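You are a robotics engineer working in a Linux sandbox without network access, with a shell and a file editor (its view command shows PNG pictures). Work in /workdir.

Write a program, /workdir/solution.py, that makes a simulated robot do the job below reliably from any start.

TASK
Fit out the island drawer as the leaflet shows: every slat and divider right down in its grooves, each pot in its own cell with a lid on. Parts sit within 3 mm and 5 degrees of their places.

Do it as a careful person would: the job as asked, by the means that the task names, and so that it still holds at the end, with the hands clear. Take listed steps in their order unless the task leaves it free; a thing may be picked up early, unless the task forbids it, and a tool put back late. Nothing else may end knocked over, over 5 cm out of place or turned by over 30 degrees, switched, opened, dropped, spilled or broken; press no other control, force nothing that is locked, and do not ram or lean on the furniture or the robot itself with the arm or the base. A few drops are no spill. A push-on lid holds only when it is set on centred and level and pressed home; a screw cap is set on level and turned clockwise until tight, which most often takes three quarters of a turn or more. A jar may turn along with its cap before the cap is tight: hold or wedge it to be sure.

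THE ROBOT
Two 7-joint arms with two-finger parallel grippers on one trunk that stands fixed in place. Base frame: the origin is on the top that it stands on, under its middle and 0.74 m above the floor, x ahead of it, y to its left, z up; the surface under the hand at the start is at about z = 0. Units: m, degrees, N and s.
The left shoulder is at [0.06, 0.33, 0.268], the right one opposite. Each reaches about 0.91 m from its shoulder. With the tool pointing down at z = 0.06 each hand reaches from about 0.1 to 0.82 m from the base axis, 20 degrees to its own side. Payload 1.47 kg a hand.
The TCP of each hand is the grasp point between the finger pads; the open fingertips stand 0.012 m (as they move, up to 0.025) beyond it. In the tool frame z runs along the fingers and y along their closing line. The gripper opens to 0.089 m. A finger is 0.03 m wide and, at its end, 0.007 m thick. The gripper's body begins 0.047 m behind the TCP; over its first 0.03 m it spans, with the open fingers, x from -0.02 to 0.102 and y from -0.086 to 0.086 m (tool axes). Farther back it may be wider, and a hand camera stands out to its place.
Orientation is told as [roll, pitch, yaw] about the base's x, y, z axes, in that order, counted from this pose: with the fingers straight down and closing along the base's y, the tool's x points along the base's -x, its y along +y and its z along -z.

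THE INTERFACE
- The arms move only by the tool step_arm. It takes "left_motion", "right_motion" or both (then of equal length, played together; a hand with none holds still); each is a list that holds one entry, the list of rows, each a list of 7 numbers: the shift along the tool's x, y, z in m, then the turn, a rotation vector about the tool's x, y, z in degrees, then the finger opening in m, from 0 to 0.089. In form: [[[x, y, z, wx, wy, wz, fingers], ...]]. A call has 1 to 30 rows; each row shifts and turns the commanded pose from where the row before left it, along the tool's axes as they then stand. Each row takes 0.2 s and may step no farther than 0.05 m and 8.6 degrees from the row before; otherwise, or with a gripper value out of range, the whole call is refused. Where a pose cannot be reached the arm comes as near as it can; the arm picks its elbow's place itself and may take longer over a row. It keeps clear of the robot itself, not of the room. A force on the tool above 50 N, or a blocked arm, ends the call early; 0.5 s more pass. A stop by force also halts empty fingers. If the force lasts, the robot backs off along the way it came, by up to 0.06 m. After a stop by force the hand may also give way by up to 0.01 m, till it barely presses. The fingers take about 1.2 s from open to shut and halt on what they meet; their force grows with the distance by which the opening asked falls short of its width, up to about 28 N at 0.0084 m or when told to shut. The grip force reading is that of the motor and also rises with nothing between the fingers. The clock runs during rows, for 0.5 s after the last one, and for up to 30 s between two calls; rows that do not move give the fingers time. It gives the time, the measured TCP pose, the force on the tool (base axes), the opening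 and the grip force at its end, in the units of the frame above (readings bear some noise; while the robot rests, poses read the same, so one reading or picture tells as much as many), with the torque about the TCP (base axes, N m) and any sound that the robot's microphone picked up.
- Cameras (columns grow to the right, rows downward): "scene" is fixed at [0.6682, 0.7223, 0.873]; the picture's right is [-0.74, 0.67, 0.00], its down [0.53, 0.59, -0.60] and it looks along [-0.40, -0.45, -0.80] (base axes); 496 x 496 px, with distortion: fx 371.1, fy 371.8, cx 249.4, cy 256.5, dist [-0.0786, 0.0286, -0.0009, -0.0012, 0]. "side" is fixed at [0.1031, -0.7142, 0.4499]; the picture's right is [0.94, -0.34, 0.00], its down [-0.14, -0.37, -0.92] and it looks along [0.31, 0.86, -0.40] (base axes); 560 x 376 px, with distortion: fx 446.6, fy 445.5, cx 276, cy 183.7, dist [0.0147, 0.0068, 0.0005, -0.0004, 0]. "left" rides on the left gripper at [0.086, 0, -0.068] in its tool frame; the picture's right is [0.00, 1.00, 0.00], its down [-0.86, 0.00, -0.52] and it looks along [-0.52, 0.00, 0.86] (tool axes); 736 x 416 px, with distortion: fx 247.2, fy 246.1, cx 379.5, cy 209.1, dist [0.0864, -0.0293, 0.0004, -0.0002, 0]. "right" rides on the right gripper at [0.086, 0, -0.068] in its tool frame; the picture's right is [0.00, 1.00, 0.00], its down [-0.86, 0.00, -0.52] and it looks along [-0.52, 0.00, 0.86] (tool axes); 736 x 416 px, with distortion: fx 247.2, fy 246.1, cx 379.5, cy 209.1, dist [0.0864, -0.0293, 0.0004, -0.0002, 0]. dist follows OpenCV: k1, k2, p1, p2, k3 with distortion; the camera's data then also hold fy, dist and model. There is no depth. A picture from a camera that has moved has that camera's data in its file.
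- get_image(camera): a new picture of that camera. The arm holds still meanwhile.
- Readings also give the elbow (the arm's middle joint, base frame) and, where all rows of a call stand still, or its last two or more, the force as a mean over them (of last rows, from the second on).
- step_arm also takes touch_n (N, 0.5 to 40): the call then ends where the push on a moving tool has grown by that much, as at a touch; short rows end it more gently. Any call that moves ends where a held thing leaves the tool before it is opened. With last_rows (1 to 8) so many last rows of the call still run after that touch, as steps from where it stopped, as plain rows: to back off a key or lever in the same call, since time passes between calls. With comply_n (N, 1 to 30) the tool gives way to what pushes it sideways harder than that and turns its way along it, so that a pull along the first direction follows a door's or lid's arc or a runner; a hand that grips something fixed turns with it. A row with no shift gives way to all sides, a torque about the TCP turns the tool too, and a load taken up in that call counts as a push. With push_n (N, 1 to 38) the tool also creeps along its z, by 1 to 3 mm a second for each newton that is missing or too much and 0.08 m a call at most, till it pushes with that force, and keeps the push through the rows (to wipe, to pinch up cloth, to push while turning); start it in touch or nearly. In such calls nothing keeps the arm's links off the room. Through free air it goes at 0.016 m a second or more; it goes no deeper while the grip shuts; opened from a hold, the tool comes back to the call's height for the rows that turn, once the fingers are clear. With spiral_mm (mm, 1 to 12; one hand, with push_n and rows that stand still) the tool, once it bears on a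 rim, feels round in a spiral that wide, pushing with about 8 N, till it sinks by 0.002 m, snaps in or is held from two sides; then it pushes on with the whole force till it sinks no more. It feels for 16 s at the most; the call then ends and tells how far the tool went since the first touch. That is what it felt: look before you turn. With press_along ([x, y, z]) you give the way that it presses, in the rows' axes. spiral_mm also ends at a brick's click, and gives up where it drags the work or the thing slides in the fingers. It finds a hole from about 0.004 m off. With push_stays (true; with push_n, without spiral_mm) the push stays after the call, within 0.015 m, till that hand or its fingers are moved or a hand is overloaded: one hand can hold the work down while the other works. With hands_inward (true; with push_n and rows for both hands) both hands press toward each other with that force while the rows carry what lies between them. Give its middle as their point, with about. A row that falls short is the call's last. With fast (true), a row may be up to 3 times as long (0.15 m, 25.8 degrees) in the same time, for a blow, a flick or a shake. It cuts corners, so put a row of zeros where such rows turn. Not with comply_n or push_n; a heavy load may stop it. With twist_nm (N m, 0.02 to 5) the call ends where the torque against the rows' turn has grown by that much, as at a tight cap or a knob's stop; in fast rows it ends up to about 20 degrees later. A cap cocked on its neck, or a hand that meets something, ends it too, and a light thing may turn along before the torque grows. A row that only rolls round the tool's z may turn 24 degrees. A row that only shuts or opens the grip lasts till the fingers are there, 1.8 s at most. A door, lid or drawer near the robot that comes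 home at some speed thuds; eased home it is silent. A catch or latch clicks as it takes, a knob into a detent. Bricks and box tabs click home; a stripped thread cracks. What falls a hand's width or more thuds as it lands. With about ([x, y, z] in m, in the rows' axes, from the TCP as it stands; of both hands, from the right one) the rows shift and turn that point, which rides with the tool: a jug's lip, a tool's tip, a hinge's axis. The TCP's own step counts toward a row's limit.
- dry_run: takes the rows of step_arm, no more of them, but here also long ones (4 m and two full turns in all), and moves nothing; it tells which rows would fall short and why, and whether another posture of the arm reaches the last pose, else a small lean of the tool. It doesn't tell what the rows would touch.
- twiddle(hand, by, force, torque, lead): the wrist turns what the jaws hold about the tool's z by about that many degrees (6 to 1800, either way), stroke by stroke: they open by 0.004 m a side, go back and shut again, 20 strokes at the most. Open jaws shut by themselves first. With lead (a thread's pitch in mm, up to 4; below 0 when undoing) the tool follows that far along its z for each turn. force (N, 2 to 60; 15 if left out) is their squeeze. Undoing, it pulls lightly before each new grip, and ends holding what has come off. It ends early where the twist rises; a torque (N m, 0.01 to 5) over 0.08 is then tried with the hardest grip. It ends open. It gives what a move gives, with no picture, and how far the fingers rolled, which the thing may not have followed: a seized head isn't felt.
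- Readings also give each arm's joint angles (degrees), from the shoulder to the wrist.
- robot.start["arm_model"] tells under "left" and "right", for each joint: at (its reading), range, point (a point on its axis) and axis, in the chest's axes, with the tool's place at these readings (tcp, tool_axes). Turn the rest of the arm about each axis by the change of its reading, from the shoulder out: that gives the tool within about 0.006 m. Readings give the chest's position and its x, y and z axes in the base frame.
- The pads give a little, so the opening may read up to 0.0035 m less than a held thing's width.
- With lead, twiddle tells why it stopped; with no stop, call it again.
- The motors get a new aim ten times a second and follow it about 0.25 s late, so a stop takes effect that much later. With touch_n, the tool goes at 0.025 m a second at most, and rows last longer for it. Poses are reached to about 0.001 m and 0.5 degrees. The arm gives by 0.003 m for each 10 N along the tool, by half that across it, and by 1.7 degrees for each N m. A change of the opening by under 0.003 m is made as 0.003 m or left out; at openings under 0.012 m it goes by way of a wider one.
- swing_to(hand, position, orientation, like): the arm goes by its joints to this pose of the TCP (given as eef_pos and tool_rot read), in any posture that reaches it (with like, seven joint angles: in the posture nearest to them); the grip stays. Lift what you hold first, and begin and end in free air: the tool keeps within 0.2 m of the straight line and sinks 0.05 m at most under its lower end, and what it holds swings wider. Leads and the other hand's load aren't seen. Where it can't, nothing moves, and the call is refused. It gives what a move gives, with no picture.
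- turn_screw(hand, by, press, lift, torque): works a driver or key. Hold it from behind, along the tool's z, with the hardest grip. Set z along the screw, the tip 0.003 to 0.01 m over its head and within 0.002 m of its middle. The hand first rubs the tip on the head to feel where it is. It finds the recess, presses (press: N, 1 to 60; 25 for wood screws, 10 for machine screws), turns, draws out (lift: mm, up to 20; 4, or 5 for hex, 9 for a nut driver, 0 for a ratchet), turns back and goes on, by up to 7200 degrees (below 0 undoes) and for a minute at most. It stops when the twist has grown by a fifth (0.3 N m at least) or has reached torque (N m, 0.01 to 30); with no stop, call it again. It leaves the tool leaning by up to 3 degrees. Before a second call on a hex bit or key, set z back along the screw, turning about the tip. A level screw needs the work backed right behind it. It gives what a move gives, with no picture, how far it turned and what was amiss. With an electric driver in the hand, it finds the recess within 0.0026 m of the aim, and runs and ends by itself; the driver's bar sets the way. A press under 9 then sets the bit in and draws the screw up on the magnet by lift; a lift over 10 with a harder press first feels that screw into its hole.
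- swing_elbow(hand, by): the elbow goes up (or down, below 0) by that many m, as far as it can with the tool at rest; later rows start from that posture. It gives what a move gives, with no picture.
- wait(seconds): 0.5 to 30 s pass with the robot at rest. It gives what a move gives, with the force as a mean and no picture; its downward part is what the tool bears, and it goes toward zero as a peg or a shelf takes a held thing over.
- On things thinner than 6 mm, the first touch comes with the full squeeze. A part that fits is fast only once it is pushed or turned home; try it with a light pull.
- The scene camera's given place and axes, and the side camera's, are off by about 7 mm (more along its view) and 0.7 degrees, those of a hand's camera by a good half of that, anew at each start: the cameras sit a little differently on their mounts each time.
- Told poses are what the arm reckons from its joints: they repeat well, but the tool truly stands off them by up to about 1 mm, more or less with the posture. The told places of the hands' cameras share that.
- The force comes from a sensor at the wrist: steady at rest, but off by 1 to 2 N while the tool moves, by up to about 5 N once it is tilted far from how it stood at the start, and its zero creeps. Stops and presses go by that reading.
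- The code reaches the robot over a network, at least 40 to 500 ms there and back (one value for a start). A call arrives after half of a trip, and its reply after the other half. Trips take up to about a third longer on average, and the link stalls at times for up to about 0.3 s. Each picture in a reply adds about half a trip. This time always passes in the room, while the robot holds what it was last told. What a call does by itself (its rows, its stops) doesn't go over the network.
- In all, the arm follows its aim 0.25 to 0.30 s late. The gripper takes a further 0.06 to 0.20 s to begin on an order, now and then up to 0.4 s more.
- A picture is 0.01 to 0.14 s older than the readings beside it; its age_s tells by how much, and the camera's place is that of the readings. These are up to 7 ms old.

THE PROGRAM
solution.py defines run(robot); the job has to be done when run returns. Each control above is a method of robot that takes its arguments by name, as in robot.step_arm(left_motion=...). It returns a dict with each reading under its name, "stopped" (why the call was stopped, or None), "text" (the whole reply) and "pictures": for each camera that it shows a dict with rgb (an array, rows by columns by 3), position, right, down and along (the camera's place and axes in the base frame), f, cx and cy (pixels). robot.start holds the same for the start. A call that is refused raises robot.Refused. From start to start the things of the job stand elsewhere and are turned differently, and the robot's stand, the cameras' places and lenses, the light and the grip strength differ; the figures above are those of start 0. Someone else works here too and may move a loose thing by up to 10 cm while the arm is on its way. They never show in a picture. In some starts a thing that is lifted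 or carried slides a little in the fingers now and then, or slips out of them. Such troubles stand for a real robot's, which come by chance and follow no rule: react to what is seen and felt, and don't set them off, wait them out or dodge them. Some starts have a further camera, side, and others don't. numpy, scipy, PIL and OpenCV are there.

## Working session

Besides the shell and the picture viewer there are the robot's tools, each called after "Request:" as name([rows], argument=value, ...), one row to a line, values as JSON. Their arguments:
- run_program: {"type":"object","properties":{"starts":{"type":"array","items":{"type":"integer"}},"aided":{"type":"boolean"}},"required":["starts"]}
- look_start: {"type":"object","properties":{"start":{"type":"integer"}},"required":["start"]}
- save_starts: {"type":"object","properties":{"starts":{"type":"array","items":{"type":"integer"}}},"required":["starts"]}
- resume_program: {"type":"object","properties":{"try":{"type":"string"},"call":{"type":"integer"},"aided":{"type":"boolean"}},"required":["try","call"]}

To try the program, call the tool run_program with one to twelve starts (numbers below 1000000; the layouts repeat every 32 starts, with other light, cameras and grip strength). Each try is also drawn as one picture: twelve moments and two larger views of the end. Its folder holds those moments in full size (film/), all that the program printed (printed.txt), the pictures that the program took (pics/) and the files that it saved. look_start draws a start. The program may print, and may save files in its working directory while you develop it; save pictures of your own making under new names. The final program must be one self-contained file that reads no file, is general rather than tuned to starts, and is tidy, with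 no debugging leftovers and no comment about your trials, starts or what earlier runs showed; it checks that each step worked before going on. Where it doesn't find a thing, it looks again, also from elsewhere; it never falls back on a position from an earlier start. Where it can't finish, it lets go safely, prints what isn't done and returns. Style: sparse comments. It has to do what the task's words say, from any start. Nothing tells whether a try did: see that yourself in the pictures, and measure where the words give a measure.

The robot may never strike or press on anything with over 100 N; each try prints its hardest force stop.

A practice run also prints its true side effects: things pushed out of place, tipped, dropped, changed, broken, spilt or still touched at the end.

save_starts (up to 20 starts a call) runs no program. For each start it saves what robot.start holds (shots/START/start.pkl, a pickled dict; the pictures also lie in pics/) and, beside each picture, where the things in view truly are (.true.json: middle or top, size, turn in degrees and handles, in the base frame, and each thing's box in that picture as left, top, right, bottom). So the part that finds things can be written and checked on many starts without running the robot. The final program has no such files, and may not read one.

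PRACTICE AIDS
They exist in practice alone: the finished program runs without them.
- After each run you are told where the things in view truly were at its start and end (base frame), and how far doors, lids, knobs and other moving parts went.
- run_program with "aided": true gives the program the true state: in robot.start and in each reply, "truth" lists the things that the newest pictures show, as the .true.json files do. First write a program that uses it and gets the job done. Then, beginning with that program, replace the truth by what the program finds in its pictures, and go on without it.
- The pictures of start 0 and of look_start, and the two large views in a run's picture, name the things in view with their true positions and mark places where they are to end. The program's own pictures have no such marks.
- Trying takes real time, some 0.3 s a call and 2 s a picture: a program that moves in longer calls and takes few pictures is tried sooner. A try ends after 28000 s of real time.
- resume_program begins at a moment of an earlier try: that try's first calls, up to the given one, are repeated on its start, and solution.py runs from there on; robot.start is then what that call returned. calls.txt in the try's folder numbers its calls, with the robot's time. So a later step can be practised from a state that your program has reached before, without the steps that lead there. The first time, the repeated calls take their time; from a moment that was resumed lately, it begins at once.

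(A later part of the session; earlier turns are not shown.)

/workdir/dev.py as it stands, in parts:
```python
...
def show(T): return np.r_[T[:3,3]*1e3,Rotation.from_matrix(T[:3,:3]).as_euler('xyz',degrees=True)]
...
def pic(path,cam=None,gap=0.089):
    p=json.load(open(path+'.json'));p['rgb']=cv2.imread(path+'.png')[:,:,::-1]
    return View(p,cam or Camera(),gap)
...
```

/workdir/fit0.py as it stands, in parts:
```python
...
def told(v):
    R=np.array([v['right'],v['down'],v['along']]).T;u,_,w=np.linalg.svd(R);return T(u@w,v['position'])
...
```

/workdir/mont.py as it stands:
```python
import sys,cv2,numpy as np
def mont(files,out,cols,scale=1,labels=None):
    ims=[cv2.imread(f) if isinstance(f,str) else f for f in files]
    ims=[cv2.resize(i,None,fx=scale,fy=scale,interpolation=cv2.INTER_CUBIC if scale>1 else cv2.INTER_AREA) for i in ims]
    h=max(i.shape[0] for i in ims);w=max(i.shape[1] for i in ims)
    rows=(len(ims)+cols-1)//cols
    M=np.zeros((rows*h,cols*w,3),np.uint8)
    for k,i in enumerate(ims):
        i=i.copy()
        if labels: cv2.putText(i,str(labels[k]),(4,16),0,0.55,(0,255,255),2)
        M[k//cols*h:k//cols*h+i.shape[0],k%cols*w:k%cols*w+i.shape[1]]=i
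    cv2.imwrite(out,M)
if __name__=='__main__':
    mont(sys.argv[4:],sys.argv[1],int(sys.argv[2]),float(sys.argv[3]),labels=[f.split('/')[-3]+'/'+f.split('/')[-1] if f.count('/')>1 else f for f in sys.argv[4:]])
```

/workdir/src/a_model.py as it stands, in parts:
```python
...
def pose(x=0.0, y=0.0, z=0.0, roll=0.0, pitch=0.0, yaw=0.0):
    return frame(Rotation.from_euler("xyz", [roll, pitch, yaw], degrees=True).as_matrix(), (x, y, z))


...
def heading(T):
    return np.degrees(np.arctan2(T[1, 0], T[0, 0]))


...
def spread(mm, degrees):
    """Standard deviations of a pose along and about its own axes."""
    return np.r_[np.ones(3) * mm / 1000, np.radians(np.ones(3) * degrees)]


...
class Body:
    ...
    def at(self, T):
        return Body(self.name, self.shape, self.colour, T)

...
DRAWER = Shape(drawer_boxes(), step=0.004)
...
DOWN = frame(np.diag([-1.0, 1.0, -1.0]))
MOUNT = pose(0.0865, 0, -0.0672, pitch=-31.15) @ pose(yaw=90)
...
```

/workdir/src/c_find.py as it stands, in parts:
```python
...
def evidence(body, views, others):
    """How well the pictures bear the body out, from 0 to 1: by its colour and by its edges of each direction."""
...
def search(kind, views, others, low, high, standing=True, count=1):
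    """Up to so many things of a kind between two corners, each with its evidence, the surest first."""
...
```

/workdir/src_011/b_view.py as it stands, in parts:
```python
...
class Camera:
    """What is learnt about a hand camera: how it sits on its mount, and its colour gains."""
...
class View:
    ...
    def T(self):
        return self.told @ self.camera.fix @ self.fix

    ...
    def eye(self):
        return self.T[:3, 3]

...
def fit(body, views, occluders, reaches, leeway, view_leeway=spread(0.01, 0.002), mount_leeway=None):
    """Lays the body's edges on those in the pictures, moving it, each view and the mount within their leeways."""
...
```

Request:
run_program(starts=[12,14,15,17,18,19,20,21,26,27,28,29], aided=true)

```text
start 12: the program ran to its end; ended at 1082 s after 612 calls; force stops 0; side effects: none; picture: runs/015_start12/film.png
truly, at the start (base frame, m): cross slat middle [0.332, 0.577, 0.025], turned 0.0 degrees; grooved slat middle [0.33, 0.485, 0.025], turned 0.0 degrees; grooved slat middle [0.33, 0.531, 0.025], turned -180.0 degrees; grooved slat middle [0.33, 0.623, 0.025], turned 0.0 degrees; walnut divider middle [0.21, 0.015, 0.024], turned 0.0 degrees; walnut divider middle [0.21, -0.027, 0.024], turned 0.0 degrees; walnut divider middle [0.21, -0.069, 0.024], turned 0.0 degrees; walnut divider middle [0.21, -0.111, 0.024], turned 0.0 degrees; walnut divider middle [0.21, -0.153, 0.024], turned 0.0 degrees; blue spice pot middle [0.393, -0.069, 0.027], turned 100.0 degrees; oak pot lid middle [0.297, -0.28, 0.013], turned 139.0 degrees; white spice pot middle [0.295, 0.001, 0.027], turned -83.0 degrees; oak pot lid middle [0.334, -0.179, 0.013], turned -105.0 degrees; red spice pot middle [0.374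, 0.024, 0.027], turned -89.0 degrees; oak pot lid middle [0.511, -0.005, 0.013], turned -97.0 degrees; yellow spice pot middle [0.315, -0.095, 0.027], turned -97.0 degrees
truly, at the end (base frame, m): cross slat middle [0.383, 0.25, 0.031], turned -90.0 degrees; grooved slat middle [0.32, 0.25, 0.031], turned 0.0 degrees; grooved slat middle [0.32, 0.332, 0.031], turned 0.0 degrees; grooved slat middle [0.32, 0.168, 0.031], turned 0.0 degrees; walnut divider middle [0.232, 0.127, 0.03], turned 90.0 degrees; walnut divider middle [0.33, 0.127, 0.03], turned 90.0 degrees; walnut divider middle [0.233, 0.374, 0.03], turned 90.0 degrees; walnut divider middle [0.331, 0.374, 0.03], turned -90.0 degrees; walnut divider middle [0.28, 0.209, 0.03], turned 90.0 degrees; blue spice pot middle [0.422, 0.373, 0.037], turned 102.0 degrees; oak pot lid middle [0.422, 0.127, 0.07], turned 138.0 degrees; white spice pot middle [0.422, 0.291, 0.037], turned 97.0 degrees; oak pot lid middle [0.423, 0.291, 0.07], turned -105.0 degrees; red spice pot middle [0.422, 0.209, 0.037], turned -90.0 degrees; oak pot lid middle [0.422, 0.372, 0.07], turned -97.0 degrees; yellow spice pot middle [0.423, 0.127, 0.037], turned -98.0 degrees
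The drawer is fitted out.

start 14: the program ran to its end; ended at 1223 s after 637 calls; force stops 0; side effects: none; picture: runs/015_start14/film.png
truly, at the start (base frame, m): cross slat middle [0.382, 0.577, 0.025], turned 0.0 degrees; grooved slat middle [0.38, 0.485, 0.025], turned 0.0 degrees; grooved slat middle [0.38, 0.531, 0.025], turned -180.0 degrees; grooved slat middle [0.38, 0.623, 0.025], turned 0.0 degrees; walnut divider middle [0.26, 0.015, 0.024], turned 0.0 degrees; walnut divider middle [0.26, -0.027, 0.024], turned 0.0 degrees; walnut divider middle [0.26, -0.069, 0.024], turned 0.0 degrees; walnut divider middle [0.26, -0.111, 0.024], turned 0.0 degrees; walnut divider middle [0.26, -0.153, 0.024], turned 0.0 degrees; blue spice pot middle [0.433, -0.106, 0.027], turned -82.0 degrees; oak pot lid middle [0.355, -0.238, 0.013], turned -158.0 degrees; white spice pot middle [0.364, 0.029, 0.027], turned -100.0 degrees; oak pot lid middle [0.481, -0.247, 0.013], turned 0.0 degrees; red spice pot middle [0.44, 0.005, 0.027], turned -90.0 degrees; oak pot lid middle [0.518, 0.014, 0.013], turned 54.0 degrees; yellow spice pot middle [0.347, -0.107, 0.027], turned -83.0 degrees
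truly, at the end (base frame, m): cross slat middle [0.432, 0.25, 0.031], turned -90.0 degrees; grooved slat middle [0.37, 0.25, 0.031], turned 0.0 degrees; grooved slat middle [0.369, 0.331, 0.031], turned 0.0 degrees; grooved slat middle [0.37, 0.168, 0.031], turned 0.0 degrees; walnut divider middle [0.281, 0.372, 0.03], turned 90.0 degrees; walnut divider middle [0.379, 0.372, 0.03], turned 90.0 degrees; walnut divider middle [0.33, 0.209, 0.03], turned 90.0 degrees; walnut divider middle [0.282, 0.127, 0.03], turned 90.0 degrees; walnut divider middle [0.379, 0.127, 0.03], turned 90.0 degrees; blue spice pot middle [0.472, 0.373, 0.037], turned -81.0 degrees; oak pot lid middle [0.472, 0.29, 0.07], turned -159.0 degrees; white spice pot middle [0.472, 0.29, 0.037], turned -10.0 degrees; oak pot lid middle [0.471, 0.125, 0.07], turned -1.0 degrees; red spice pot middle [0.472, 0.209, 0.037], turned 0.0 degrees; oak pot lid middle [0.472, 0.373, 0.07], turned 53.0 degrees; yellow spice pot middle [0.471, 0.126, 0.037], turned -84.0 degrees
grooved slat: it slipped out of the fingers
The drawer is fitted out.

start 15: the program ran to its end; ended at 1112 s after 608 calls; force stops 0; side effects: none; picture: runs/015_start15/film.png
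truly, at the start (base frame, m): cross slat middle [0.332, 0.577, 0.025], turned 0.0 degrees; grooved slat middle [0.33, 0.485, 0.025], turned 0.0 degrees; grooved slat middle [0.33, 0.531, 0.025], turned -180.0 degrees; grooved slat middle [0.33, 0.623, 0.025], turned 0.0 degrees; walnut divider middle [0.21, 0.015, 0.024], turned 0.0 degrees; walnut divider middle [0.21, -0.027, 0.024], turned 0.0 degrees; walnut divider middle [0.21, -0.069, 0.024], turned 0.0 degrees; walnut divider middle [0.21, -0.111, 0.024], turned 0.0 degrees; walnut divider middle [0.21, -0.153, 0.024], turned 0.0 degrees; blue spice pot middle [0.418, -0.089, 0.027], turned -71.0 degrees; oak pot lid middle [0.295, -0.218, 0.013], turned 59.0 degrees; white spice pot middle [0.306, 0.007, 0.027], turned -92.0 degrees; oak pot lid middle [0.488, -0.242, 0.013], turned -167.0 degrees; red spice pot middle [0.379, -0.01, 0.027], turned -94.0 degrees; oak pot lid middle [0.459, 0.014, 0.013], turned -86.0 degrees; yellow spice pot middle [0.294, -0.091, 0.027], turned -87.0 degrees
truly, at the end (base frame, m): cross slat middle [0.383, 0.25, 0.031], turned -90.0 degrees; grooved slat middle [0.32, 0.25, 0.031], turned 0.0 degrees; grooved slat middle [0.321, 0.332, 0.031], turned 0.0 degrees; grooved slat middle [0.32, 0.168, 0.031], turned 0.0 degrees; walnut divider middle [0.331, 0.373, 0.03], turned -90.0 degrees; walnut divider middle [0.232, 0.373, 0.03], turned 90.0 degrees; walnut divider middle [0.329, 0.127, 0.03], turned 90.0 degrees; walnut divider middle [0.281, 0.209, 0.03], turned -90.0 degrees; walnut divider middle [0.233, 0.128, 0.03], turned -90.0 degrees; blue spice pot middle [0.422, 0.373, 0.037], turned -72.0 degrees; oak pot lid middle [0.422, 0.29, 0.07], turned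 59.0 degrees; white spice pot middle [0.422, 0.291, 0.037], turned 88.0 degrees; oak pot lid middle [0.423, 0.126, 0.07], turned -167.0 degrees; red spice pot middle [0.422, 0.209, 0.037], turned -95.0 degrees; oak pot lid middle [0.421, 0.372, 0.07], turned -86.0 degrees; yellow spice pot middle [0.422, 0.127, 0.037], turned -87.0 degrees
The drawer is fitted out.

start 17: the program ran to its end; ended at 1639 s after 783 calls; force stops 0; side effects: none; picture: runs/015_start17/film.png
truly, at the start (base frame, m): cross slat middle [0.332, 0.577, 0.025], turned 0.0 degrees; grooved slat middle [0.33, 0.485, 0.025], turned 0.0 degrees; grooved slat middle [0.33, 0.531, 0.025], turned -180.0 degrees; grooved slat middle [0.33, 0.623, 0.025], turned 0.0 degrees; walnut divider middle [0.21, 0.015, 0.024], turned 0.0 degrees; walnut divider middle [0.21, -0.027, 0.024], turned 0.0 degrees; walnut divider middle [0.21, -0.069, 0.024], turned 0.0 degrees; walnut divider middle [0.21, -0.111, 0.024], turned 0.0 degrees; walnut divider middle [0.21, -0.153, 0.024], turned 0.0 degrees; blue spice pot middle [0.391, -0.082, 0.027], turned -89.0 degrees; oak pot lid middle [0.334, -0.211, 0.013], turned 166.0 degrees; white spice pot middle [0.301, 0.02, 0.027], turned 88.0 degrees; oak pot lid middle [0.423, -0.218, 0.013], turned 159.0 degrees; red spice pot middle [0.383, 0.013, 0.027], turned -80.0 degrees; oak pot lid middle [0.499, -0.008, 0.013], turned -65.0 degrees; yellow spice pot middle [0.317, -0.082, 0.027], turned -86.0 degrees
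truly, at the end (base frame, m): cross slat middle [0.383, 0.25, 0.031], turned -90.0 degrees; grooved slat middle [0.32, 0.25, 0.031], turned 0.0 degrees; grooved slat middle [0.32, 0.332, 0.031], turned 0.0 degrees; grooved slat middle [0.32, 0.168, 0.031], turned 0.0 degrees; walnut divider middle [0.331, 0.373, 0.03], turned -90.0 degrees; walnut divider middle [0.232, 0.373, 0.03], turned 90.0 degrees; walnut divider middle [0.33, 0.126, 0.03], turned 90.0 degrees; walnut divider middle [0.281, 0.209, 0.03], turned -90.0 degrees; walnut divider middle [0.232, 0.127, 0.03], turned -90.0 degrees; blue spice pot middle [0.422, 0.372, 0.037], turned -89.0 degrees; oak pot lid middle [0.422, 0.289, 0.07], turned 166.0 degrees; white spice pot middle [0.423, 0.29, 0.037], turned -91.0 degrees; oak pot lid middle [0.421, 0.208, 0.07], turned 170.0 degrees; red spice pot middle [0.422, 0.209, 0.037], turned 62.0 degrees; oak pot lid middle [0.422, 0.372, 0.07], turned -66.0 degrees; yellow spice pot middle [0.423, 0.128, 0.037], turned -85.0 degrees
red pot: it slipped out of the fingers
red pot: it slipped out of the fingers
lid: it slipped out of the fingers
The drawer is fitted out.

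start 18: the program ran to its end; ended at 1140 s after 632 calls; force stops 0; side effects: none; picture: runs/015_start18/film.png
truly, at the start (base frame, m): cross slat middle [0.332, 0.577, 0.025], turned 0.0 degrees; grooved slat middle [0.33, 0.485, 0.025], turned 0.0 degrees; grooved slat middle [0.33, 0.531, 0.025], turned -180.0 degrees; grooved slat middle [0.33, 0.623, 0.025], turned 0.0 degrees; walnut divider middle [0.21, 0.015, 0.024], turned 0.0 degrees; walnut divider middle [0.21, -0.027, 0.024], turned 0.0 degrees; walnut divider middle [0.21, -0.069, 0.024], turned 0.0 degrees; walnut divider middle [0.21, -0.111, 0.024], turned 0.0 degrees; walnut divider middle [0.21, -0.153, 0.024], turned 0.0 degrees; blue spice pot middle [0.389, -0.129, 0.027], turned -96.0 degrees; oak pot lid middle [0.299, -0.19, 0.013], turned 16.0 degrees; white spice pot middle [0.304, -0.004, 0.027], turned 177.0 degrees; oak pot lid middle [0.537, -0.219, 0.013], turned -24.0 degrees; red spice pot middle [0.382, 0.006, 0.027], turned -93.0 degrees; oak pot lid middle [0.478, -0.028, 0.013], turned -100.0 degrees; yellow spice pot middle [0.298, -0.086, 0.027], turned -82.0 degrees
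truly, at the end (base frame, m): cross slat middle [0.382, 0.251, 0.031], turned -90.0 degrees; grooved slat middle [0.32, 0.251, 0.031], turned 0.0 degrees; grooved slat middle [0.319, 0.333, 0.031], turned 0.0 degrees; grooved slat middle [0.319, 0.169, 0.031], turned 0.0 degrees; walnut divider middle [0.33, 0.129, 0.03], turned -90.0 degrees; walnut divider middle [0.231, 0.373, 0.03], turned 90.0 degrees; walnut divider middle [0.232, 0.126, 0.03], turned 90.0 degrees; walnut divider middle [0.329, 0.374, 0.03], turned -90.0 degrees; walnut divider middle [0.281, 0.209, 0.03], turned -90.0 degrees; blue spice pot middle [0.422, 0.373, 0.037], turned -96.0 degrees; oak pot lid middle [0.422, 0.373, 0.07], turned 16.0 degrees; white spice pot middle [0.423, 0.291, 0.037], turned 176.0 degrees; oak pot lid middle [0.423, 0.126, 0.07], turned -24.0 degrees; red spice pot middle [0.422, 0.209, 0.037], turned -96.0 degrees; oak pot lid middle [0.423, 0.292, 0.07], turned -99.0 degrees; yellow spice pot middle [0.422, 0.127, 0.037], turned -84.0 degrees
The drawer is fitted out.

start 19: the program ran to its end; ended at 1184 s after 608 calls; force stops 0; side effects: none; picture: runs/015_start19/film.png
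truly, at the start (base frame, m): cross slat middle [0.332, 0.577, 0.025], turned 0.0 degrees; grooved slat middle [0.33, 0.485, 0.025], turned 0.0 degrees; grooved slat middle [0.33, 0.531, 0.025], turned -180.0 degrees; grooved slat middle [0.33, 0.623, 0.025], turned 0.0 degrees; walnut divider middle [0.21, 0.015, 0.024], turned 0.0 degrees; walnut divider middle [0.21, -0.027, 0.024], turned 0.0 degrees; walnut divider middle [0.21, -0.069, 0.024], turned 0.0 degrees; walnut divider middle [0.21, -0.111, 0.024], turned 0.0 degrees; walnut divider middle [0.21, -0.153, 0.024], turned 0.0 degrees; blue spice pot middle [0.403, -0.07, 0.027], turned -97.0 degrees; oak pot lid middle [0.276, -0.272, 0.013], turned -96.0 degrees; white spice pot middle [0.317, 0.018, 0.027], turned -84.0 degrees; oak pot lid middle [0.387, -0.231, 0.013], turned -58.0 degrees; red spice pot middle [0.394, 0.023, 0.027], turned -86.0 degrees; oak pot lid middle [0.495, 0.028, 0.013], turned -104.0 degrees; yellow spice pot middle [0.302, -0.114, 0.027], turned -53.0 degrees
truly, at the end (base frame, m): cross slat middle [0.383, 0.25, 0.031], turned -90.0 degrees; grooved slat middle [0.32, 0.25, 0.031], turned 0.0 degrees; grooved slat middle [0.32, 0.332, 0.031], turned 0.0 degrees; grooved slat middle [0.32, 0.169, 0.031], turned 0.0 degrees; walnut divider middle [0.33, 0.128, 0.03], turned -90.0 degrees; walnut divider middle [0.232, 0.372, 0.03], turned 90.0 degrees; walnut divider middle [0.232, 0.126, 0.03], turned 90.0 degrees; walnut divider middle [0.331, 0.373, 0.03], turned 90.0 degrees; walnut divider middle [0.281, 0.209, 0.03], turned 90.0 degrees; blue spice pot middle [0.423, 0.373, 0.037], turned -8.0 degrees; oak pot lid middle [0.422, 0.208, 0.07], turned -97.0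 degrees; white spice pot middle [0.422, 0.29, 0.037], turned -85.0 degrees; oak pot lid middle [0.421, 0.127, 0.07], turned -58.0 degrees; red spice pot middle [0.423, 0.208, 0.037], turned -177.0 degrees; oak pot lid middle [0.423, 0.373, 0.07], turned -104.0 degrees; yellow spice pot middle [0.421, 0.127, 0.037], turned -55.0 degrees
The drawer is fitted out.

start 20: the program ran to its end; ended at 1301 s after 630 calls; force stops 0; side effects: none; picture: runs/015_start20/film.png
truly, at the start (base frame, m): cross slat middle [0.332, 0.577, 0.025], turned 0.0 degrees; grooved slat middle [0.33, 0.485, 0.025], turned 0.0 degrees; grooved slat middle [0.33, 0.531, 0.025], turned -180.0 degrees; grooved slat middle [0.33, 0.623, 0.025], turned 0.0 degrees; walnut divider middle [0.21, 0.015, 0.024], turned 0.0 degrees; walnut divider middle [0.21, -0.027, 0.024], turned 0.0 degrees; walnut divider middle [0.21, -0.069, 0.024], turned 0.0 degrees; walnut divider middle [0.21, -0.111, 0.024], turned 0.0 degrees; walnut divider middle [0.21, -0.153, 0.024], turned 0.0 degrees; blue spice pot middle [0.386, -0.114, 0.027], turned -113.0 degrees; oak pot lid middle [0.296, -0.211, 0.013], turned -77.0 degrees; white spice pot middle [0.316, 0.023, 0.027], turned -89.0 degrees; oak pot lid middle [0.452, -0.268, 0.013], turned -129.0 degrees; red spice pot middle [0.39, 0.012, 0.027], turned -90.0 degrees; oak pot lid middle [0.466, 0.0, 0.013], turned 84.0 degrees; yellow spice pot middle [0.299, -0.082, 0.027], turned -90.0 degrees
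truly, at the end (base frame, m): cross slat middle [0.383, 0.25, 0.031], turned 90.0 degrees; grooved slat middle [0.319, 0.25, 0.031], turned 0.0 degrees; grooved slat middle [0.32, 0.332, 0.031], turned 0.0 degrees; grooved slat middle [0.319, 0.168, 0.031], turned 0.0 degrees; walnut divider middle [0.232, 0.127, 0.03], turned 90.0 degrees; walnut divider middle [0.33, 0.127, 0.03], turned 90.0 degrees; walnut divider middle [0.232, 0.374, 0.03], turned 90.0 degrees; walnut divider middle [0.33, 0.372, 0.03], turned 90.0 degrees; walnut divider middle [0.28, 0.209, 0.03], turned 90.0 degrees; blue spice pot middle [0.422, 0.372, 0.037], turned -112.0 degrees; oak pot lid middle [0.421, 0.373, 0.07], turned -77.0 degrees; white spice pot middle [0.422, 0.291, 0.037], turned 91.0 degrees; oak pot lid middle [0.423, 0.126, 0.07], turned -129.0 degrees; red spice pot middle [0.423, 0.209, 0.037], turned -1.0 degrees; oak pot lid middle [0.421, 0.292, 0.07], turned 87.0 degrees; yellow spice pot middle [0.422, 0.126, 0.037], turned -90.0 degrees
lid: it isn't where it was
The drawer is fitted out.

start 21: the program ran to its end; ended at 1138 s after 614 calls; force stops 0; side effects: none; picture: runs/015_start21/film.png
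truly, at the start (base frame, m): cross slat middle [0.332, 0.577, 0.025], turned 0.0 degrees; grooved slat middle [0.33, 0.485, 0.025], turned 0.0 degrees; grooved slat middle [0.33, 0.531, 0.025], turned -180.0 degrees; grooved slat middle [0.33, 0.623, 0.025], turned 0.0 degrees; walnut divider middle [0.21, 0.015, 0.024], turned 0.0 degrees; walnut divider middle [0.21, -0.027, 0.024], turned 0.0 degrees; walnut divider middle [0.21, -0.069, 0.024], turned 0.0 degrees; walnut divider middle [0.21, -0.111, 0.024], turned 0.0 degrees; walnut divider middle [0.21, -0.153, 0.024], turned 0.0 degrees; blue spice pot middle [0.389, -0.071, 0.027], turned -92.0 degrees; oak pot lid middle [0.269, -0.222, 0.013], turned 102.0 degrees; white spice pot middle [0.303, 0.027, 0.027], turned -81.0 degrees; oak pot lid middle [0.379, -0.302, 0.013], turned 140.0 degrees; red spice pot middle [0.384, 0.008, 0.027], turned -86.0 degrees; oak pot lid middle [0.514, 0.03, 0.013], turned -82.0 degrees; yellow spice pot middle [0.305, -0.12, 0.027], turned -74.0 degrees
truly, at the end (base frame, m): cross slat middle [0.383, 0.25, 0.031], turned -90.0 degrees; grooved slat middle [0.319, 0.25, 0.031], turned 0.0 degrees; grooved slat middle [0.32, 0.332, 0.031], turned 0.0 degrees; grooved slat middle [0.32, 0.168, 0.031], turned 0.0 degrees; walnut divider middle [0.232, 0.375, 0.03], turned 90.0 degrees; walnut divider middle [0.232, 0.127, 0.03], turned 90.0 degrees; walnut divider middle [0.33, 0.128, 0.03], turned 90.0 degrees; walnut divider middle [0.33, 0.373, 0.03], turned -90.0 degrees; walnut divider middle [0.28, 0.21, 0.03], turned -90.0 degrees; blue spice pot middle [0.421, 0.373, 0.037], turned -92.0 degrees; oak pot lid middle [0.421, 0.291, 0.07], turned 102.0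 degrees; white spice pot middle [0.421, 0.291, 0.037], turned -171.0 degrees; oak pot lid middle [0.422, 0.127, 0.07], turned 140.0 degrees; red spice pot middle [0.423, 0.209, 0.037], turned -85.0 degrees; oak pot lid middle [0.422, 0.373, 0.07], turned -82.0 degrees; yellow spice pot middle [0.422, 0.127, 0.037], turned -74.0 degrees
The drawer is fitted out.

start 26: the program ran to its end; ended at 1416 s after 728 calls; force stops 0; side effects: none; picture: runs/015_start26/film.png
truly, at the start (base frame, m): cross slat middle [0.332, 0.577, 0.025], turned 0.0 degrees; grooved slat middle [0.33, 0.485, 0.025], turned 0.0 degrees; grooved slat middle [0.33, 0.531, 0.025], turned -180.0 degrees; grooved slat middle [0.33, 0.623, 0.025], turned 0.0 degrees; walnut divider middle [0.21, 0.015, 0.024], turned 0.0 degrees; walnut divider middle [0.21, -0.027, 0.024], turned 0.0 degrees; walnut divider middle [0.21, -0.069, 0.024], turned 0.0 degrees; walnut divider middle [0.21, -0.111, 0.024], turned 0.0 degrees; walnut divider middle [0.21, -0.153, 0.024], turned 0.0 degrees; blue spice pot middle [0.39, -0.081, 0.027], turned -98.0 degrees; oak pot lid middle [0.303, -0.25, 0.013], turned 71.0 degrees; white spice pot middle [0.31, 0.015, 0.027], turned -87.0 degrees; oak pot lid middle [0.388, -0.229, 0.013], turned -101.0 degrees; red spice pot middle [0.391, 0.029, 0.027], turned -99.0 degrees; oak pot lid middle [0.512, 0.014, 0.013], turned -109.0 degrees; yellow spice pot middle [0.317, -0.108, 0.027], turned -90.0 degrees
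truly, at the end (base frame, m): cross slat middle [0.384, 0.25, 0.031], turned -90.0 degrees; grooved slat middle [0.32, 0.25, 0.031], turned 0.0 degrees; grooved slat middle [0.32, 0.332, 0.031], turned 0.0 degrees; grooved slat middle [0.32, 0.168, 0.031], turned 0.0 degrees; walnut divider middle [0.233, 0.374, 0.03], turned 90.0 degrees; walnut divider middle [0.331, 0.127, 0.03], turned -90.0 degrees; walnut divider middle [0.232, 0.127, 0.03], turned 90.0 degrees; walnut divider middle [0.33, 0.372, 0.03], turned -90.0 degrees; walnut divider middle [0.281, 0.209, 0.03], turned -90.0 degrees; blue spice pot middle [0.423, 0.374, 0.037], turned -99.0 degrees; oak pot lid middle [0.422, 0.209, 0.07], turned 71.0 degrees; white spice pot middle [0.421, 0.291, 0.037], turned -87.0 degrees; oak pot lid middle [0.422, 0.127, 0.07], turned -100.0 degrees; red spice pot middle [0.423, 0.208, 0.037], turned 172.0 degrees; oak pot lid middle [0.423, 0.375, 0.07], turned -106.0 degrees; yellow spice pot middle [0.422, 0.127, 0.037], turned 74.0 degrees
lid: the fingers missed it
The drawer is fitted out.

start 27: the program ran to its end; ended at 1169 s after 633 calls; force stops 0; side effects: none; picture: runs/015_start27/film.png
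truly, at the start (base frame, m): cross slat middle [0.329, 0.577, 0.025], turned 0.0 degrees; grooved slat middle [0.33, 0.485, 0.025], turned 0.0 degrees; grooved slat middle [0.33, 0.531, 0.025], turned -180.0 degrees; grooved slat middle [0.33, 0.623, 0.025], turned 0.0 degrees; walnut divider middle [0.21, 0.015, 0.024], turned 0.0 degrees; walnut divider middle [0.21, -0.027, 0.024], turned 0.0 degrees; walnut divider middle [0.21, -0.069, 0.024], turned 0.0 degrees; walnut divider middle [0.21, -0.111, 0.024], turned 0.0 degrees; walnut divider middle [0.21, -0.153, 0.024], turned 0.0 degrees; blue spice pot middle [0.38, -0.116, 0.027], turned -86.0 degrees; oak pot lid middle [0.318, -0.237, 0.013], turned 104.0 degrees; white spice pot middle [0.292, 0.019, 0.027], turned -86.0 degrees; oak pot lid middle [0.478, -0.197, 0.013], turned -9.0 degrees; red spice pot middle [0.378, 0.003, 0.027], turned -138.0 degrees; oak pot lid middle [0.54, 0.058, 0.013], turned -115.0 degrees; yellow spice pot middle [0.305, -0.08, 0.027], turned -90.0 degrees
truly, at the end (base frame, m): cross slat middle [0.383, 0.25, 0.031], turned -90.0 degrees; grooved slat middle [0.32, 0.332, 0.031], turned 0.0 degrees; grooved slat middle [0.321, 0.25, 0.031], turned 0.0 degrees; grooved slat middle [0.32, 0.168, 0.031], turned 0.0 degrees; walnut divider middle [0.33, 0.374, 0.03], turned -90.0 degrees; walnut divider middle [0.331, 0.128, 0.03], turned -90.0 degrees; walnut divider middle [0.232, 0.373, 0.03], turned 90.0 degrees; walnut divider middle [0.281, 0.209, 0.03], turned -90.0 degrees; walnut divider middle [0.232, 0.127, 0.03], turned -90.0 degrees; blue spice pot middle [0.422, 0.374, 0.037], turned -86.0 degrees; oak pot lid middle [0.421, 0.209, 0.07], turned 104.0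 degrees; white spice pot middle [0.423, 0.291, 0.037], turned 93.0 degrees; oak pot lid middle [0.423, 0.125, 0.07], turned -10.0 degrees; red spice pot middle [0.422, 0.209, 0.037], turned -137.0 degrees; oak pot lid middle [0.423, 0.291, 0.07], turned -115.0 degrees; yellow spice pot middle [0.423, 0.126, 0.037], turned -90.0 degrees
The drawer is fitted out.

start 28: the program ran to its end; ended at 1654 s after 849 calls; force stops 0; side effects: none; picture: runs/015_start28/film.png
truly, at the start (base frame, m): cross slat middle [0.332, 0.577, 0.025], turned 0.0 degrees; grooved slat middle [0.33, 0.485, 0.025], turned 0.0 degrees; grooved slat middle [0.33, 0.531, 0.025], turned -180.0 degrees; grooved slat middle [0.33, 0.623, 0.025], turned 0.0 degrees; walnut divider middle [0.21, 0.015, 0.024], turned 0.0 degrees; walnut divider middle [0.21, -0.027, 0.024], turned 0.0 degrees; walnut divider middle [0.21, -0.069, 0.024], turned 0.0 degrees; walnut divider middle [0.21, -0.111, 0.024], turned 0.0 degrees; walnut divider middle [0.21, -0.153, 0.024], turned 0.0 degrees; blue spice pot middle [0.387, -0.084, 0.027], turned -69.0 degrees; oak pot lid middle [0.336, -0.267, 0.013], turned 119.0 degrees; white spice pot middle [0.319, 0.005, 0.027], turned -86.0 degrees; oak pot lid middle [0.318, -0.179, 0.013], turned -92.0 degrees; red spice pot middle [0.396, 0.011, 0.027], turned 79.0 degrees; oak pot lid middle [0.546, 0.025, 0.013], turned 152.0 degrees; yellow spice pot middle [0.299, -0.077, 0.027], turned -92.0 degrees
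truly, at the end (base frame, m): cross slat middle [0.382, 0.249, 0.031], turned 90.0 degrees; grooved slat middle [0.32, 0.249, 0.031], turned 0.0 degrees; grooved slat middle [0.32, 0.33, 0.031], turned 0.0 degrees; grooved slat middle [0.32, 0.167, 0.031], turned 0.0 degrees; walnut divider middle [0.231, 0.372, 0.03], turned 91.0 degrees; walnut divider middle [0.281, 0.207, 0.03], turned -90.0 degrees; walnut divider middle [0.331, 0.125, 0.03], turned -90.0 degrees; walnut divider middle [0.329, 0.371, 0.03], turned -89.0 degrees; walnut divider middle [0.233, 0.124, 0.03], turned -89.0 degrees; blue spice pot middle [0.419, 0.374, 0.037], turned -69.0 degrees; oak pot lid middle [0.422, 0.128, 0.07], turned 120.0 degrees; white spice pot middle [0.42, 0.29, 0.037], turned -86.0 degrees; oak pot lid middle [0.42, 0.375, 0.07], turned -91.0 degrees; red spice pot middle [0.423, 0.21, 0.037], turned 81.0 degrees; oak pot lid middle [0.42, 0.291, 0.07], turned 155.0 degrees; yellow spice pot middle [0.423, 0.128, 0.037], turned -90.0 degrees
lid: it isn't where it was
The drawer is fitted out.

start 29: the program ran to its end; ended at 1325 s after 629 calls; force stops 0; side effects: none; picture: runs/015_start29/film.png
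truly, at the start (base frame, m): cross slat middle [0.382, 0.577, 0.025], turned 0.0 degrees; grooved slat middle [0.38, 0.485, 0.025], turned 0.0 degrees; grooved slat middle [0.38, 0.531, 0.025], turned -180.0 degrees; grooved slat middle [0.38, 0.623, 0.025], turned 0.0 degrees; walnut divider middle [0.26, 0.015, 0.024], turned 0.0 degrees; walnut divider middle [0.26, -0.027, 0.024], turned 0.0 degrees; walnut divider middle [0.26, -0.069, 0.024], turned 0.0 degrees; walnut divider middle [0.26, -0.111, 0.024], turned 0.0 degrees; walnut divider middle [0.26, -0.153, 0.024], turned 0.0 degrees; blue spice pot middle [0.458, -0.117, 0.027], turned -72.0 degrees; oak pot lid middle [0.356, -0.249, 0.013], turned -30.0 degrees; white spice pot middle [0.359, 0.02, 0.027], turned -115.0 degrees; oak pot lid middle [0.511, -0.221, 0.013], turned 72.0 degrees; red spice pot middle [0.445, 0.001, 0.027], turned -104.0 degrees; oak pot lid middle [0.541, -0.001, 0.013], turned -90.0 degrees; yellow spice pot middle [0.362, -0.071, 0.027], turned -86.0 degrees
truly, at the end (base frame, m): cross slat middle [0.433, 0.25, 0.031], turned -90.0 degrees; grooved slat middle [0.371, 0.25, 0.031], turned 0.0 degrees; grooved slat middle [0.371, 0.332, 0.031], turned 0.0 degrees; grooved slat middle [0.37, 0.168, 0.031], turned 0.0 degrees; walnut divider middle [0.38, 0.127, 0.03], turned -90.0 degrees; walnut divider middle [0.283, 0.374, 0.03], turned -90.0 degrees; walnut divider middle [0.381, 0.372, 0.03], turned -90.0 degrees; walnut divider middle [0.332, 0.209, 0.03], turned -90.0 degrees; walnut divider middle [0.282, 0.128, 0.03], turned -90.0 degrees; blue spice pot middle [0.473, 0.372, 0.037], turned -72.0 degrees; oak pot lid middle [0.472, 0.291, 0.07], turned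 -30.0 degrees; white spice pot middle [0.472, 0.291, 0.037], turned -25.0 degrees; oak pot lid middle [0.472, 0.126, 0.07], turned 72.0 degrees; red spice pot middle [0.473, 0.209, 0.037], turned -104.0 degrees; oak pot lid middle [0.473, 0.372, 0.07], turned -90.0 degrees; yellow spice pot middle [0.472, 0.126, 0.037], turned -86.0 degrees
white pot: it isn't where it was
The drawer is fitted out.
```

```bash
cd /workdir && python3 sum.py 015
```

```text
start12 works 3: OK 1082 1061 48
start14 works 4: 113#1 it slipped out of the fingers [379.9 621.6 109.2 180.0 0 0]  | 176#2 slid -3.6 | 361#7 3works | OK 1223 1216 57
start15 works 0: 117#1 slid -4.3 | 255#5 slid -4.9 | OK 1112 1086 48
start17 works 0: 117#1 slid -5.1 | 254#5 slid -9.4 | 324#7 slid -4.2 | 444#11 it slipped out of the fingers [382.7 12.6 134.0 179.8 -0.1 1 | 458#11 HANDOVER red pot right [393.6 -54.1 27.4 -180 | 469#11 stopped in row 12 (right hand): the held thin | 469#11 SOUND ['heard: thud'] | 470#11 it slipped out of the fingers [392.1 -44.1 147.6 179.9 2 98. | 483#11 HANDOVER red pot right [407.7 -68.3 25.6 -0 8 | 506#11 ASIDE [372.9 -1.73 27.0 0 0 90.0] | 650#15 stopped in row 14 (right hand): the held thin | 650#15 SOUND ['heard: thud'] | 651#15 it slipped out of the fingers [483.0 34.9 149.4 -179.8 0.1 3 | OK 1639 1503 71
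start18 works 4: 236#4 3works | 245#4 slid -4.2 | 248#4 inhand2 0.91 0.93,-0.01 true[-0.2 0.5 0.1] | 283#5 inhand1 0.84 2.11,-1.46 true[0 2.1 1.5] | 352#7 inhand1 0.84 2.31,0.04 true[0.6 -0.8 0.2] | 386#8 inhand1 0.73 -2.08,-1.43 true[0.4 0.6 1.5] | OK 1140 1133 48
start19 works 1: OK 1184 1129 48
start20 works 1: 521#14 it isn't where it was [464.3 -0.1 89.1 180.0  | OK 1301 1241 51
start21 works 2: 117#1 slid -3.4 | 296#6 slid -7.1 | 367#8 inhand1 0.94 2.99,0.08 true[0.6 0.7 0.5] | OK 1138 1111 48
start26 works 0: 460#11 HANDOVER yellow pot right [317.7 -109.6 27.4  | 484#11 ASIDE [546.4 620.9 27.0 0 0 0] | 507#11 HANDOVER yellow pot left [546.1 620.7 24.2 18 | 532#11 ASIDE [546.4 -76.4 27.0 0 0 90.0] | 594#13 the fingers missed it [512.9 13.2 84.2 -179.9 | OK 1416 1348 57
start27 works 0: 317#6 inhand1 0.84 -1.97,0.05 true[-0.4 -0.7 0.2] | OK 1169 1106 57
start28 works 32: 112#0 inhand1 0.57 -4.18,0.05 true[0.3 -1 -0.3] | 149#1 inhand1 0.52 6.84,-0.58 true[-0.8 -0.4 0.3] | 217#3 inhand1 0.66 -8.28,-1.32 true[5.1 -0.5 1.9] | 267#4 3works | 280#4 inhand2 0.85 -0.33,0.0 true[-0.4 2.4 -0.4] | 303#4 inhand3 0.88 -1.38,0.01 true[0.3 1.7 1.9] | 358#5 3works | 369#5 inhand2 0.93 1.26,1.52 true[0.9 0.6 -2] | 491#8 3works | 499#8 slid -2.9 | 502#8 inhand2 0.71 0.46,0.03 true[-0.1 0.1 4.4] | 530#8 inhand3 0.68 0.45,0.01 true[0.4 -1.3 4.1] | 719 sits#14 0.81 [-0.11, -3.99, 0.39] | 725 sits#14 0.81 [-0.01, -3.72, 0.33] | 756#15 it isn't where it was [491.1 -97.0 89.9 180.0 | 825#16 REFUSED swing_to it found no way there; nothi | 841 sits#13 0.9 [-2.29, 1.37, -0.25] | OK 1654 1753 63
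start29 works 1: 414#10 it isn't where it was [359.5 19.8 114.3 179.9 | OK 1325 1282 53
slat 48 min 0.79 mean [ 0.33 -0.13 -0.11] std [0.49 0.29 0.38]
div 60 min 0.55 mean [ 0.01 -0.05  0.51] std [0.09 0.36 0.96]
pot 48 min 0.84 mean [ 0.28 -0.19  0.19] std [0.56 0.5  0.23]
lid 62 min 0.76 mean [ 0.04 -0.39  0.53] std [0.76 0.95 0.31]
```

```bash
cd /workdir && grep -H " cal " runs/015_*/log.txt | sed 's/runs.015_//;s/.log.txt//' | cut -c1-150; grep -h "found\|junk" runs/015_start28/log.txt | head -24 | cut -c1-130; grep -h "yellow" runs/015_start26/log.txt | cut -c1-150
```

```text
start12:22 cal left 6 [320.0 249.9 -0 -0 0 -0.07] [1.05 1.51 -0.86 -0.02 0.19 -0.23] 0.9432
start12:41 cal right 6 [320.2 249.9 -0 -0 -0 0.01] [-0.27 1.97 6.45 0.27 -0.18 -0.23] 0.9383
start14:22 cal left 6 [368.8 248.3 0 -0 0 -0.13] [1.25 4.5 1.2 0.14 -0.19 -0.2] 0.9436
start14:41 cal right 6 [369.8 249.9 -0 -0 -0 0.31] [-4.44 -2.08 1.33 -0.01 0.42 -0.57] 0.949
start15:22 cal left 6 [320.0 250.0 -0 0 0 -0.01] [0.57 5.63 1.78 -0.12 0.26 0.03] 0.9351
start15:41 cal right 6 [320.1 250.2 -0 0 0 -0.16] [0.09 0.52 -1.15 0.07 0.24 -0.14] 0.9375
start17:22 cal left 6 [320.2 249.2 -0 -0 0 0.06] [1.3 3.23 7.31 -0.18 0.4 -0.01] 0.9483
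start17:41 cal right 6 [319.8 249.6 -0 -0 0 -0.05] [1.68 2.74 -1.05 0.26 -0.1 0.24] 0.9447
start18:22 cal left 6 [318.9 249.9 -0 -0 0 0.12] [-1.72 4.82 3.18 0.27 0.2 -0.12] 0.9346
start18:41 cal right 6 [319.9 250.5 -0 0 0 0.06] [-0.47 1.3 2.2 -0.36 0.03 -0.56] 0.9482
start19:22 cal left 6 [319.7 250.2 -0 -0 -0 -0.09] [-2.14 -0.12 1.7 0.03 -0.29 -0.01] 0.9503
start19:41 cal right 6 [320.4 250.2 -0 0 -0 -0.02] [1.24 2.27 -0.44 -0.2 -0.01 -0.06] 0.95
start20:22 cal left 6 [319.2 250.1 -0 0 0 -0.12] [-2.3 4.05 -2.13 -0.05 0.2 -0.17] 0.9408
start20:41 cal right 6 [319.1 251.3 -0 0 0 0.14] [-1.29 3.1 -0.07 0.15 0.02 -0.62] 0.951
start21:22 cal left 6 [319.2 250.4 -0 -0 0 0.01] [2.43 0.18 5.27 0.12 0.11 0.27] 0.92
start21:41 cal right 6 [319.1 250.1 -0 -0 0 0.1] [2.4 2.22 0.32 0.36 -0.34 0.12] 0.9594
start26:22 cal left 6 [320.6 249.7 -0 -0 -0 0.14] [0.24 1.53 -6.31 0.12 -0.32 0.31] 0.9437
start26:41 cal right 6 [321.1 249.3 0 -0 -0 0.19] [-3.03 2.05 -3.81 0.1 0.09 -0] 0.9483
start27:22 cal left 6 [320.1 249.1 -0 -0 -0 0.15] [-3.64 -2.43 -5.35 0.08 0.2 0.36] 0.9343
start27:41 cal right 6 [319.7 249.8 -0 -0 0 0] [-0.17 1.04 1.02 0.17 0.28 0.04] 0.9415
start28:22 cal left 6 [318.9 249.5 0 -0 0 1.27] [-0.86 -4.91 -0.81 0.12 0.47 -0.5] 0.9296
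start28:41 cal right 6 [320.5 250.1 -0 0 0 -0.33] [-1.81 -0.82 3.87 -0.2 -0.3 0.44] 0.946
start29:22 cal left 6 [370.6 250.2 -0 0 -0 -0.12] [1.69 5.61 0.91 -0.25 0.09 0.02] 0.9468
start29:38 cal right 5 [370.8 250.1 0 0 -0 -0.24] [-1.79 1.32 4.8 0.12 -0.04 0.14] 0.9454
54 found cross slat True 0.82 [330.2 576.5 24.4 -2.7 -0.11 -178.8] true[1.8 0.5 0.6]
54 found grooved slat True 0.88 [327.4 621.5 24.5 0.34 0.14 1.22] true[2.7 1.5 0.5]
54 found grooved slat True 0.88 [331.0 483.5 25.3 -0.13 -0.07 1.23] true[-1 1.5 -0.3]
54 found grooved slat True 0.86 [329.8 528.9 24.7 1.74 -0.03 -178.7] true[0.2 2.1 0.3]
54   junk white pot True 0.57 [596.7 509.3 28.9 0.41 0.14 -2.17] true[-277.7 -504.3 -1.9]
54   junk white pot False 0.59 [579.7 489.9 35.8 19.7 54.4 20.4] true[-260.7 -484.9 -8.8]
54   junk lid False 0.43 [366.6 525.7 114.3 -61.3 83.7 -151.7] true[179.4 -500.7 -101.3]
54   junk lid False 0.39 [320.6 560.1 102.3 111.9 83.1 21.6] true[225.3 -535.1 -89.3]
54   junk lid False 0.36 [314.3 544.9 111.8 75.7 86.2 164.6] true[231.7 -519.9 -98.8]
54   junk lid False 0.29 [411.1 616.1 49.5 50.4 76.9 143.9] true[134.9 -591.1 -36.5]
67 found blue pot True 0.93 [386.5 -83.3 26.6 0.31 -0.35 8.64] true[0.5 -0.7 0.4]
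67 found white pot True 0.92 [319.5 6.34 27.5 0.75 0.09 1.42] true[-0.5 -1.3 -0.5]
67 found red pot True 0.91 [396.6 11.9 27.3 1.03 -0.4 -1.39] true[-0.6 -0.9 -0.3]
67 found divider True 0.87 [210.1 -25.3 25.1 -0.94 0.02 179.6] true[-0.1 -1.7 -1.1]
67 found divider True 0.85 [208.9 -151.4 24.3 0.04 -0.09 -0.37] true[1.1 -1.6 -0.3]
67 found divider True 0.84 [210.3 16.7 24.9 -0.75 0.04 179.4] true[-0.3 -1.7 -0.9]
67 found divider True 0.82 [209.6 -109.5 25.5 0.02 -0.12 179.5] true[0.5 -1.5 -1.5]
67 found divider True 0.82 [209.1 -67.6 24.8 -0.18 -0.19 -0] true[0.9 -1.4 -0.8]
67 found lid True 0.96 [490.4 -97.9 12.9 0.11 -0.07 -4.94] true[55.6 122.9 0]
67 found lid True 0.94 [316.6 -178.2 13.0 0.15 -0.02 0.25] true[1.4 -0.8 0]
67 found lid True 0.88 [334.0 -266.1 12.7 0.28 0.06 6.13] true[2 -0.9 0.4]
67 found lid True 0.86 [545.9 24.4 13.2 0.21 0.1 -3.53] true[0.1 0.6 -0.2]
93 found divider True 0.86 [210.5 -108.6 23.7 0.03 -0.18 -0.45] true[-0.5 -2.4 0.3]
93 found divider True 0.76 [210.7 -66.4 24.1 0.52 -0.22 -0.72] true[-0.7 -2.6 -0.1]
67 found yellow pot False 0.83 [317.7 -109.6 27.4 -179.8 0.05 178.9] true[-0.7 1.6 -0.4]
460 HANDOVER yellow pot right [317.7 -109.6 27.4 180.0 0.24 101.3] [317.7 -109.5 49.8 -0.12 0.21 71.3] 0.054 [370.0 0 240.0 -90.0 -30.0 0] [0 0 36.4 0
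507 found yellow pot False 0.79 [546.1 620.7 24.2 179.8 0.16 122.8] true[-0.1 0.3 2.8] tilt180
507 HANDOVER yellow pot left [546.1 620.7 24.2 180.0 0.26 174.1] [546.0 620.7 46.6 0 -0.26 -5.88] 0.054 [370.0 0 240.0 -90.0 0 180.0] [0 0 36.4 0 0 15
554 found yellow pot True 0.89 [547.3 -77.9 27.1 -0 -0.1 0.45] true[-0.3 0.9 -0.1]
554 == 12 yellow pot right [547.3 -77.9 27.1 -0 -0.1 0.45] [0 0 36.4 0 0 -150.0] 0.007 0
```

```bash
cd /workdir && cat > t19.py <<'E'
from dev import *
d='runs/015_start28'
fs=sorted(glob.glob(f'{d}/pics/*_left.json'),key=lambda f:int(f.split('/')[-1].split('_')[0]))
print([f.split('/')[-1] for f in fs[:9]])
cam=Camera()
V=[pic(f[:-5],cam) for f in fs[:9] if not f.split('/')[-1].startswith('000')]
for v in V: print(show(v.told@inv(MOUNT)@DOWN))
dr=Body('drawer',DRAWER,'pale')
m,b=search(dr,V[:1],[],(.05,-.15,.04),(.7,.55,.06))[0];print(m,show(b.T))
views=V[1:7]
for play in ((.1,.02),(.5,.1),(2,.5)):
    cam.fix=np.eye(4)
    for v in views:v.fix=np.eye(4)
    b2=b.at(pose(*b.T[:2,3],yaw=heading(b.T)))
    fit(b2,views,[],(10,8,5,3,2,1.5,1.5),spread((10,10,.005),(.001,.001,2)),spread(*play),spread(4,.5))
    print(play,show(b2.T),show(cam.fix))
    for v in views: print('   ',show(v.fix),round(evidence(b2,[v],[]),2))
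E
python3 t19.py; grep -A12 "^### \(5\|6\|7\) " runs/015_start28/raw.txt | grep "###\|left_eef\|left_tool\|left_joint" | cut -c1-200
```

```text
['000_left.json', '005_left.json', '008_left.json', '012_left.json', '016_left.json', '020_left.json', '023_left.json', '027_left.json', '057_left.json']
[350.06 259.38 357.47   0.12  20.2   90.2 ]
[319.13 232.14 166.69   0.21  -7.82  90.01]
[ 341.24  253.55  166.78   -0.01   -8.05 -179.96]
[319.15 276.25 165.83   0.13  -8.14 -90.12]
[297.64 254.26 166.19   0.17  -7.82   0.22]
[319.04 313.19 227.04   0.1   20.13  90.05]
[318.67 194.71 226.86  -0.03  20.01 -89.9 ]
[327.13 550.09 282.78  -0.01   2.3    0.  ]
0.9331137738869137 [319.12 254.18   0.75  -0.11   0.37   0.51]
(0.1, 0.02) [318.93 249.52   0.    -0.     0.     1.27] [-0.86 -4.91 -0.81  0.12  0.47 -0.5 ]
    [-0.19 -0.1  -0.12  0.01 -0.04 -0.03] 0.97
    [-0.11  0.01  0.27  0.01 -0.02 -0.01] 0.94
    [-0.06  0.04  0.03  0.01 -0.02  0.03] 0.95
    [ 0.03 -0.03 -0.14 -0.01  0.    0.03] 0.93
    [ 0.08  0.04  0.1  -0.02  0.02 -0.02] 0.9
    [ 0.25  0.03 -0.14 -0.    0.06 -0.01] 0.95
(0.5, 0.1) [319.54 249.98  -0.    -0.     0.     0.5 ] [ 0.2  -5.07 -0.83  0.07  0.11  0.14]
    [-0.4  -0.3  -0.07 -0.07 -0.15 -0.13] 0.98
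    [-0.3   0.38  0.2   0.24 -0.1  -0.06] 0.95
    [-0.01  0.49 -0.05  0.19  0.05  0.14] 0.97
    [-0.03 -0.29 -0.07 -0.24  0.06  0.09] 0.94
    [ 0.22 -0.08  0.47 -0.16 -0.05 -0.08] 0.94
    [ 0.52 -0.27 -0.49  0.04  0.2   0.05] 0.95
(2, 0.5) [320.59 252.92  -0.    -0.     0.     0.3 ] [ 0.14 -2.92  0.63  0.27  0.1   0.23]
    [-0.3  -0.27  0.31 -0.29 -0.39 -0.11] 0.98
    [-2.4  -2.22 -1.86  0.14 -0.29 -0.01] 0.95
    [-1.46  8.91  5.56  1.54  0.73  0.01] 0.56
    [ 2.82 -1.88 -0.89 -0.5   0.04  0.19] 0.94
    [ 0.59 -0.11 -0.49 -0.49 -0.31  0.  ] 0.95
    [ 0.78 -5.14 -2.47 -0.12  0.32  0.17] 0.95
### 5 swing_to {'hand': 'left', 'position': [0.31912599421663207, 0.23244196918195756, 0.16655611151026592], 'orientation': [0.0, -7.999999999999986, 90.0], 'like': [25.922615606654304, -32.2452747174
left_eef_pos: [0.3193, 0.2324, 0.1666]
left_tool_rot: [0.1, -8.0, 89.9]
left_joint angles: [25.9, -32.2, 0.0, 156.2, -8.2, 59.8, -59.8]
### 6 wait {'seconds': 0.5} 
left_eef_pos: [0.3193, 0.2325, 0.1666]
left_tool_rot: [0.1, -7.8, 90.0]
left_joint angles: [25.9, -32.3, -0.1, 156.3, -8.2, 59.7, -59.9]
### 7 get_image {'camera': 'left'} 
### 8 swing_to {'hand': 'left', 'position': [0.3408666545843677, 0.25418262954969323, 0.16655611151026592], 'orientation': [0.0, -7.999999999999998, 180.0], 'like': [13.796300892315536, -24.7821931283
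left_eef_pos: [0.3412, 0.254, 0.1665]
left_tool_rot: [0.0, -8.0, -179.9]
left_joint angles: [12.5, -24.8, 1.2, 150.1, 2.7, 62.4, 12.3]
```

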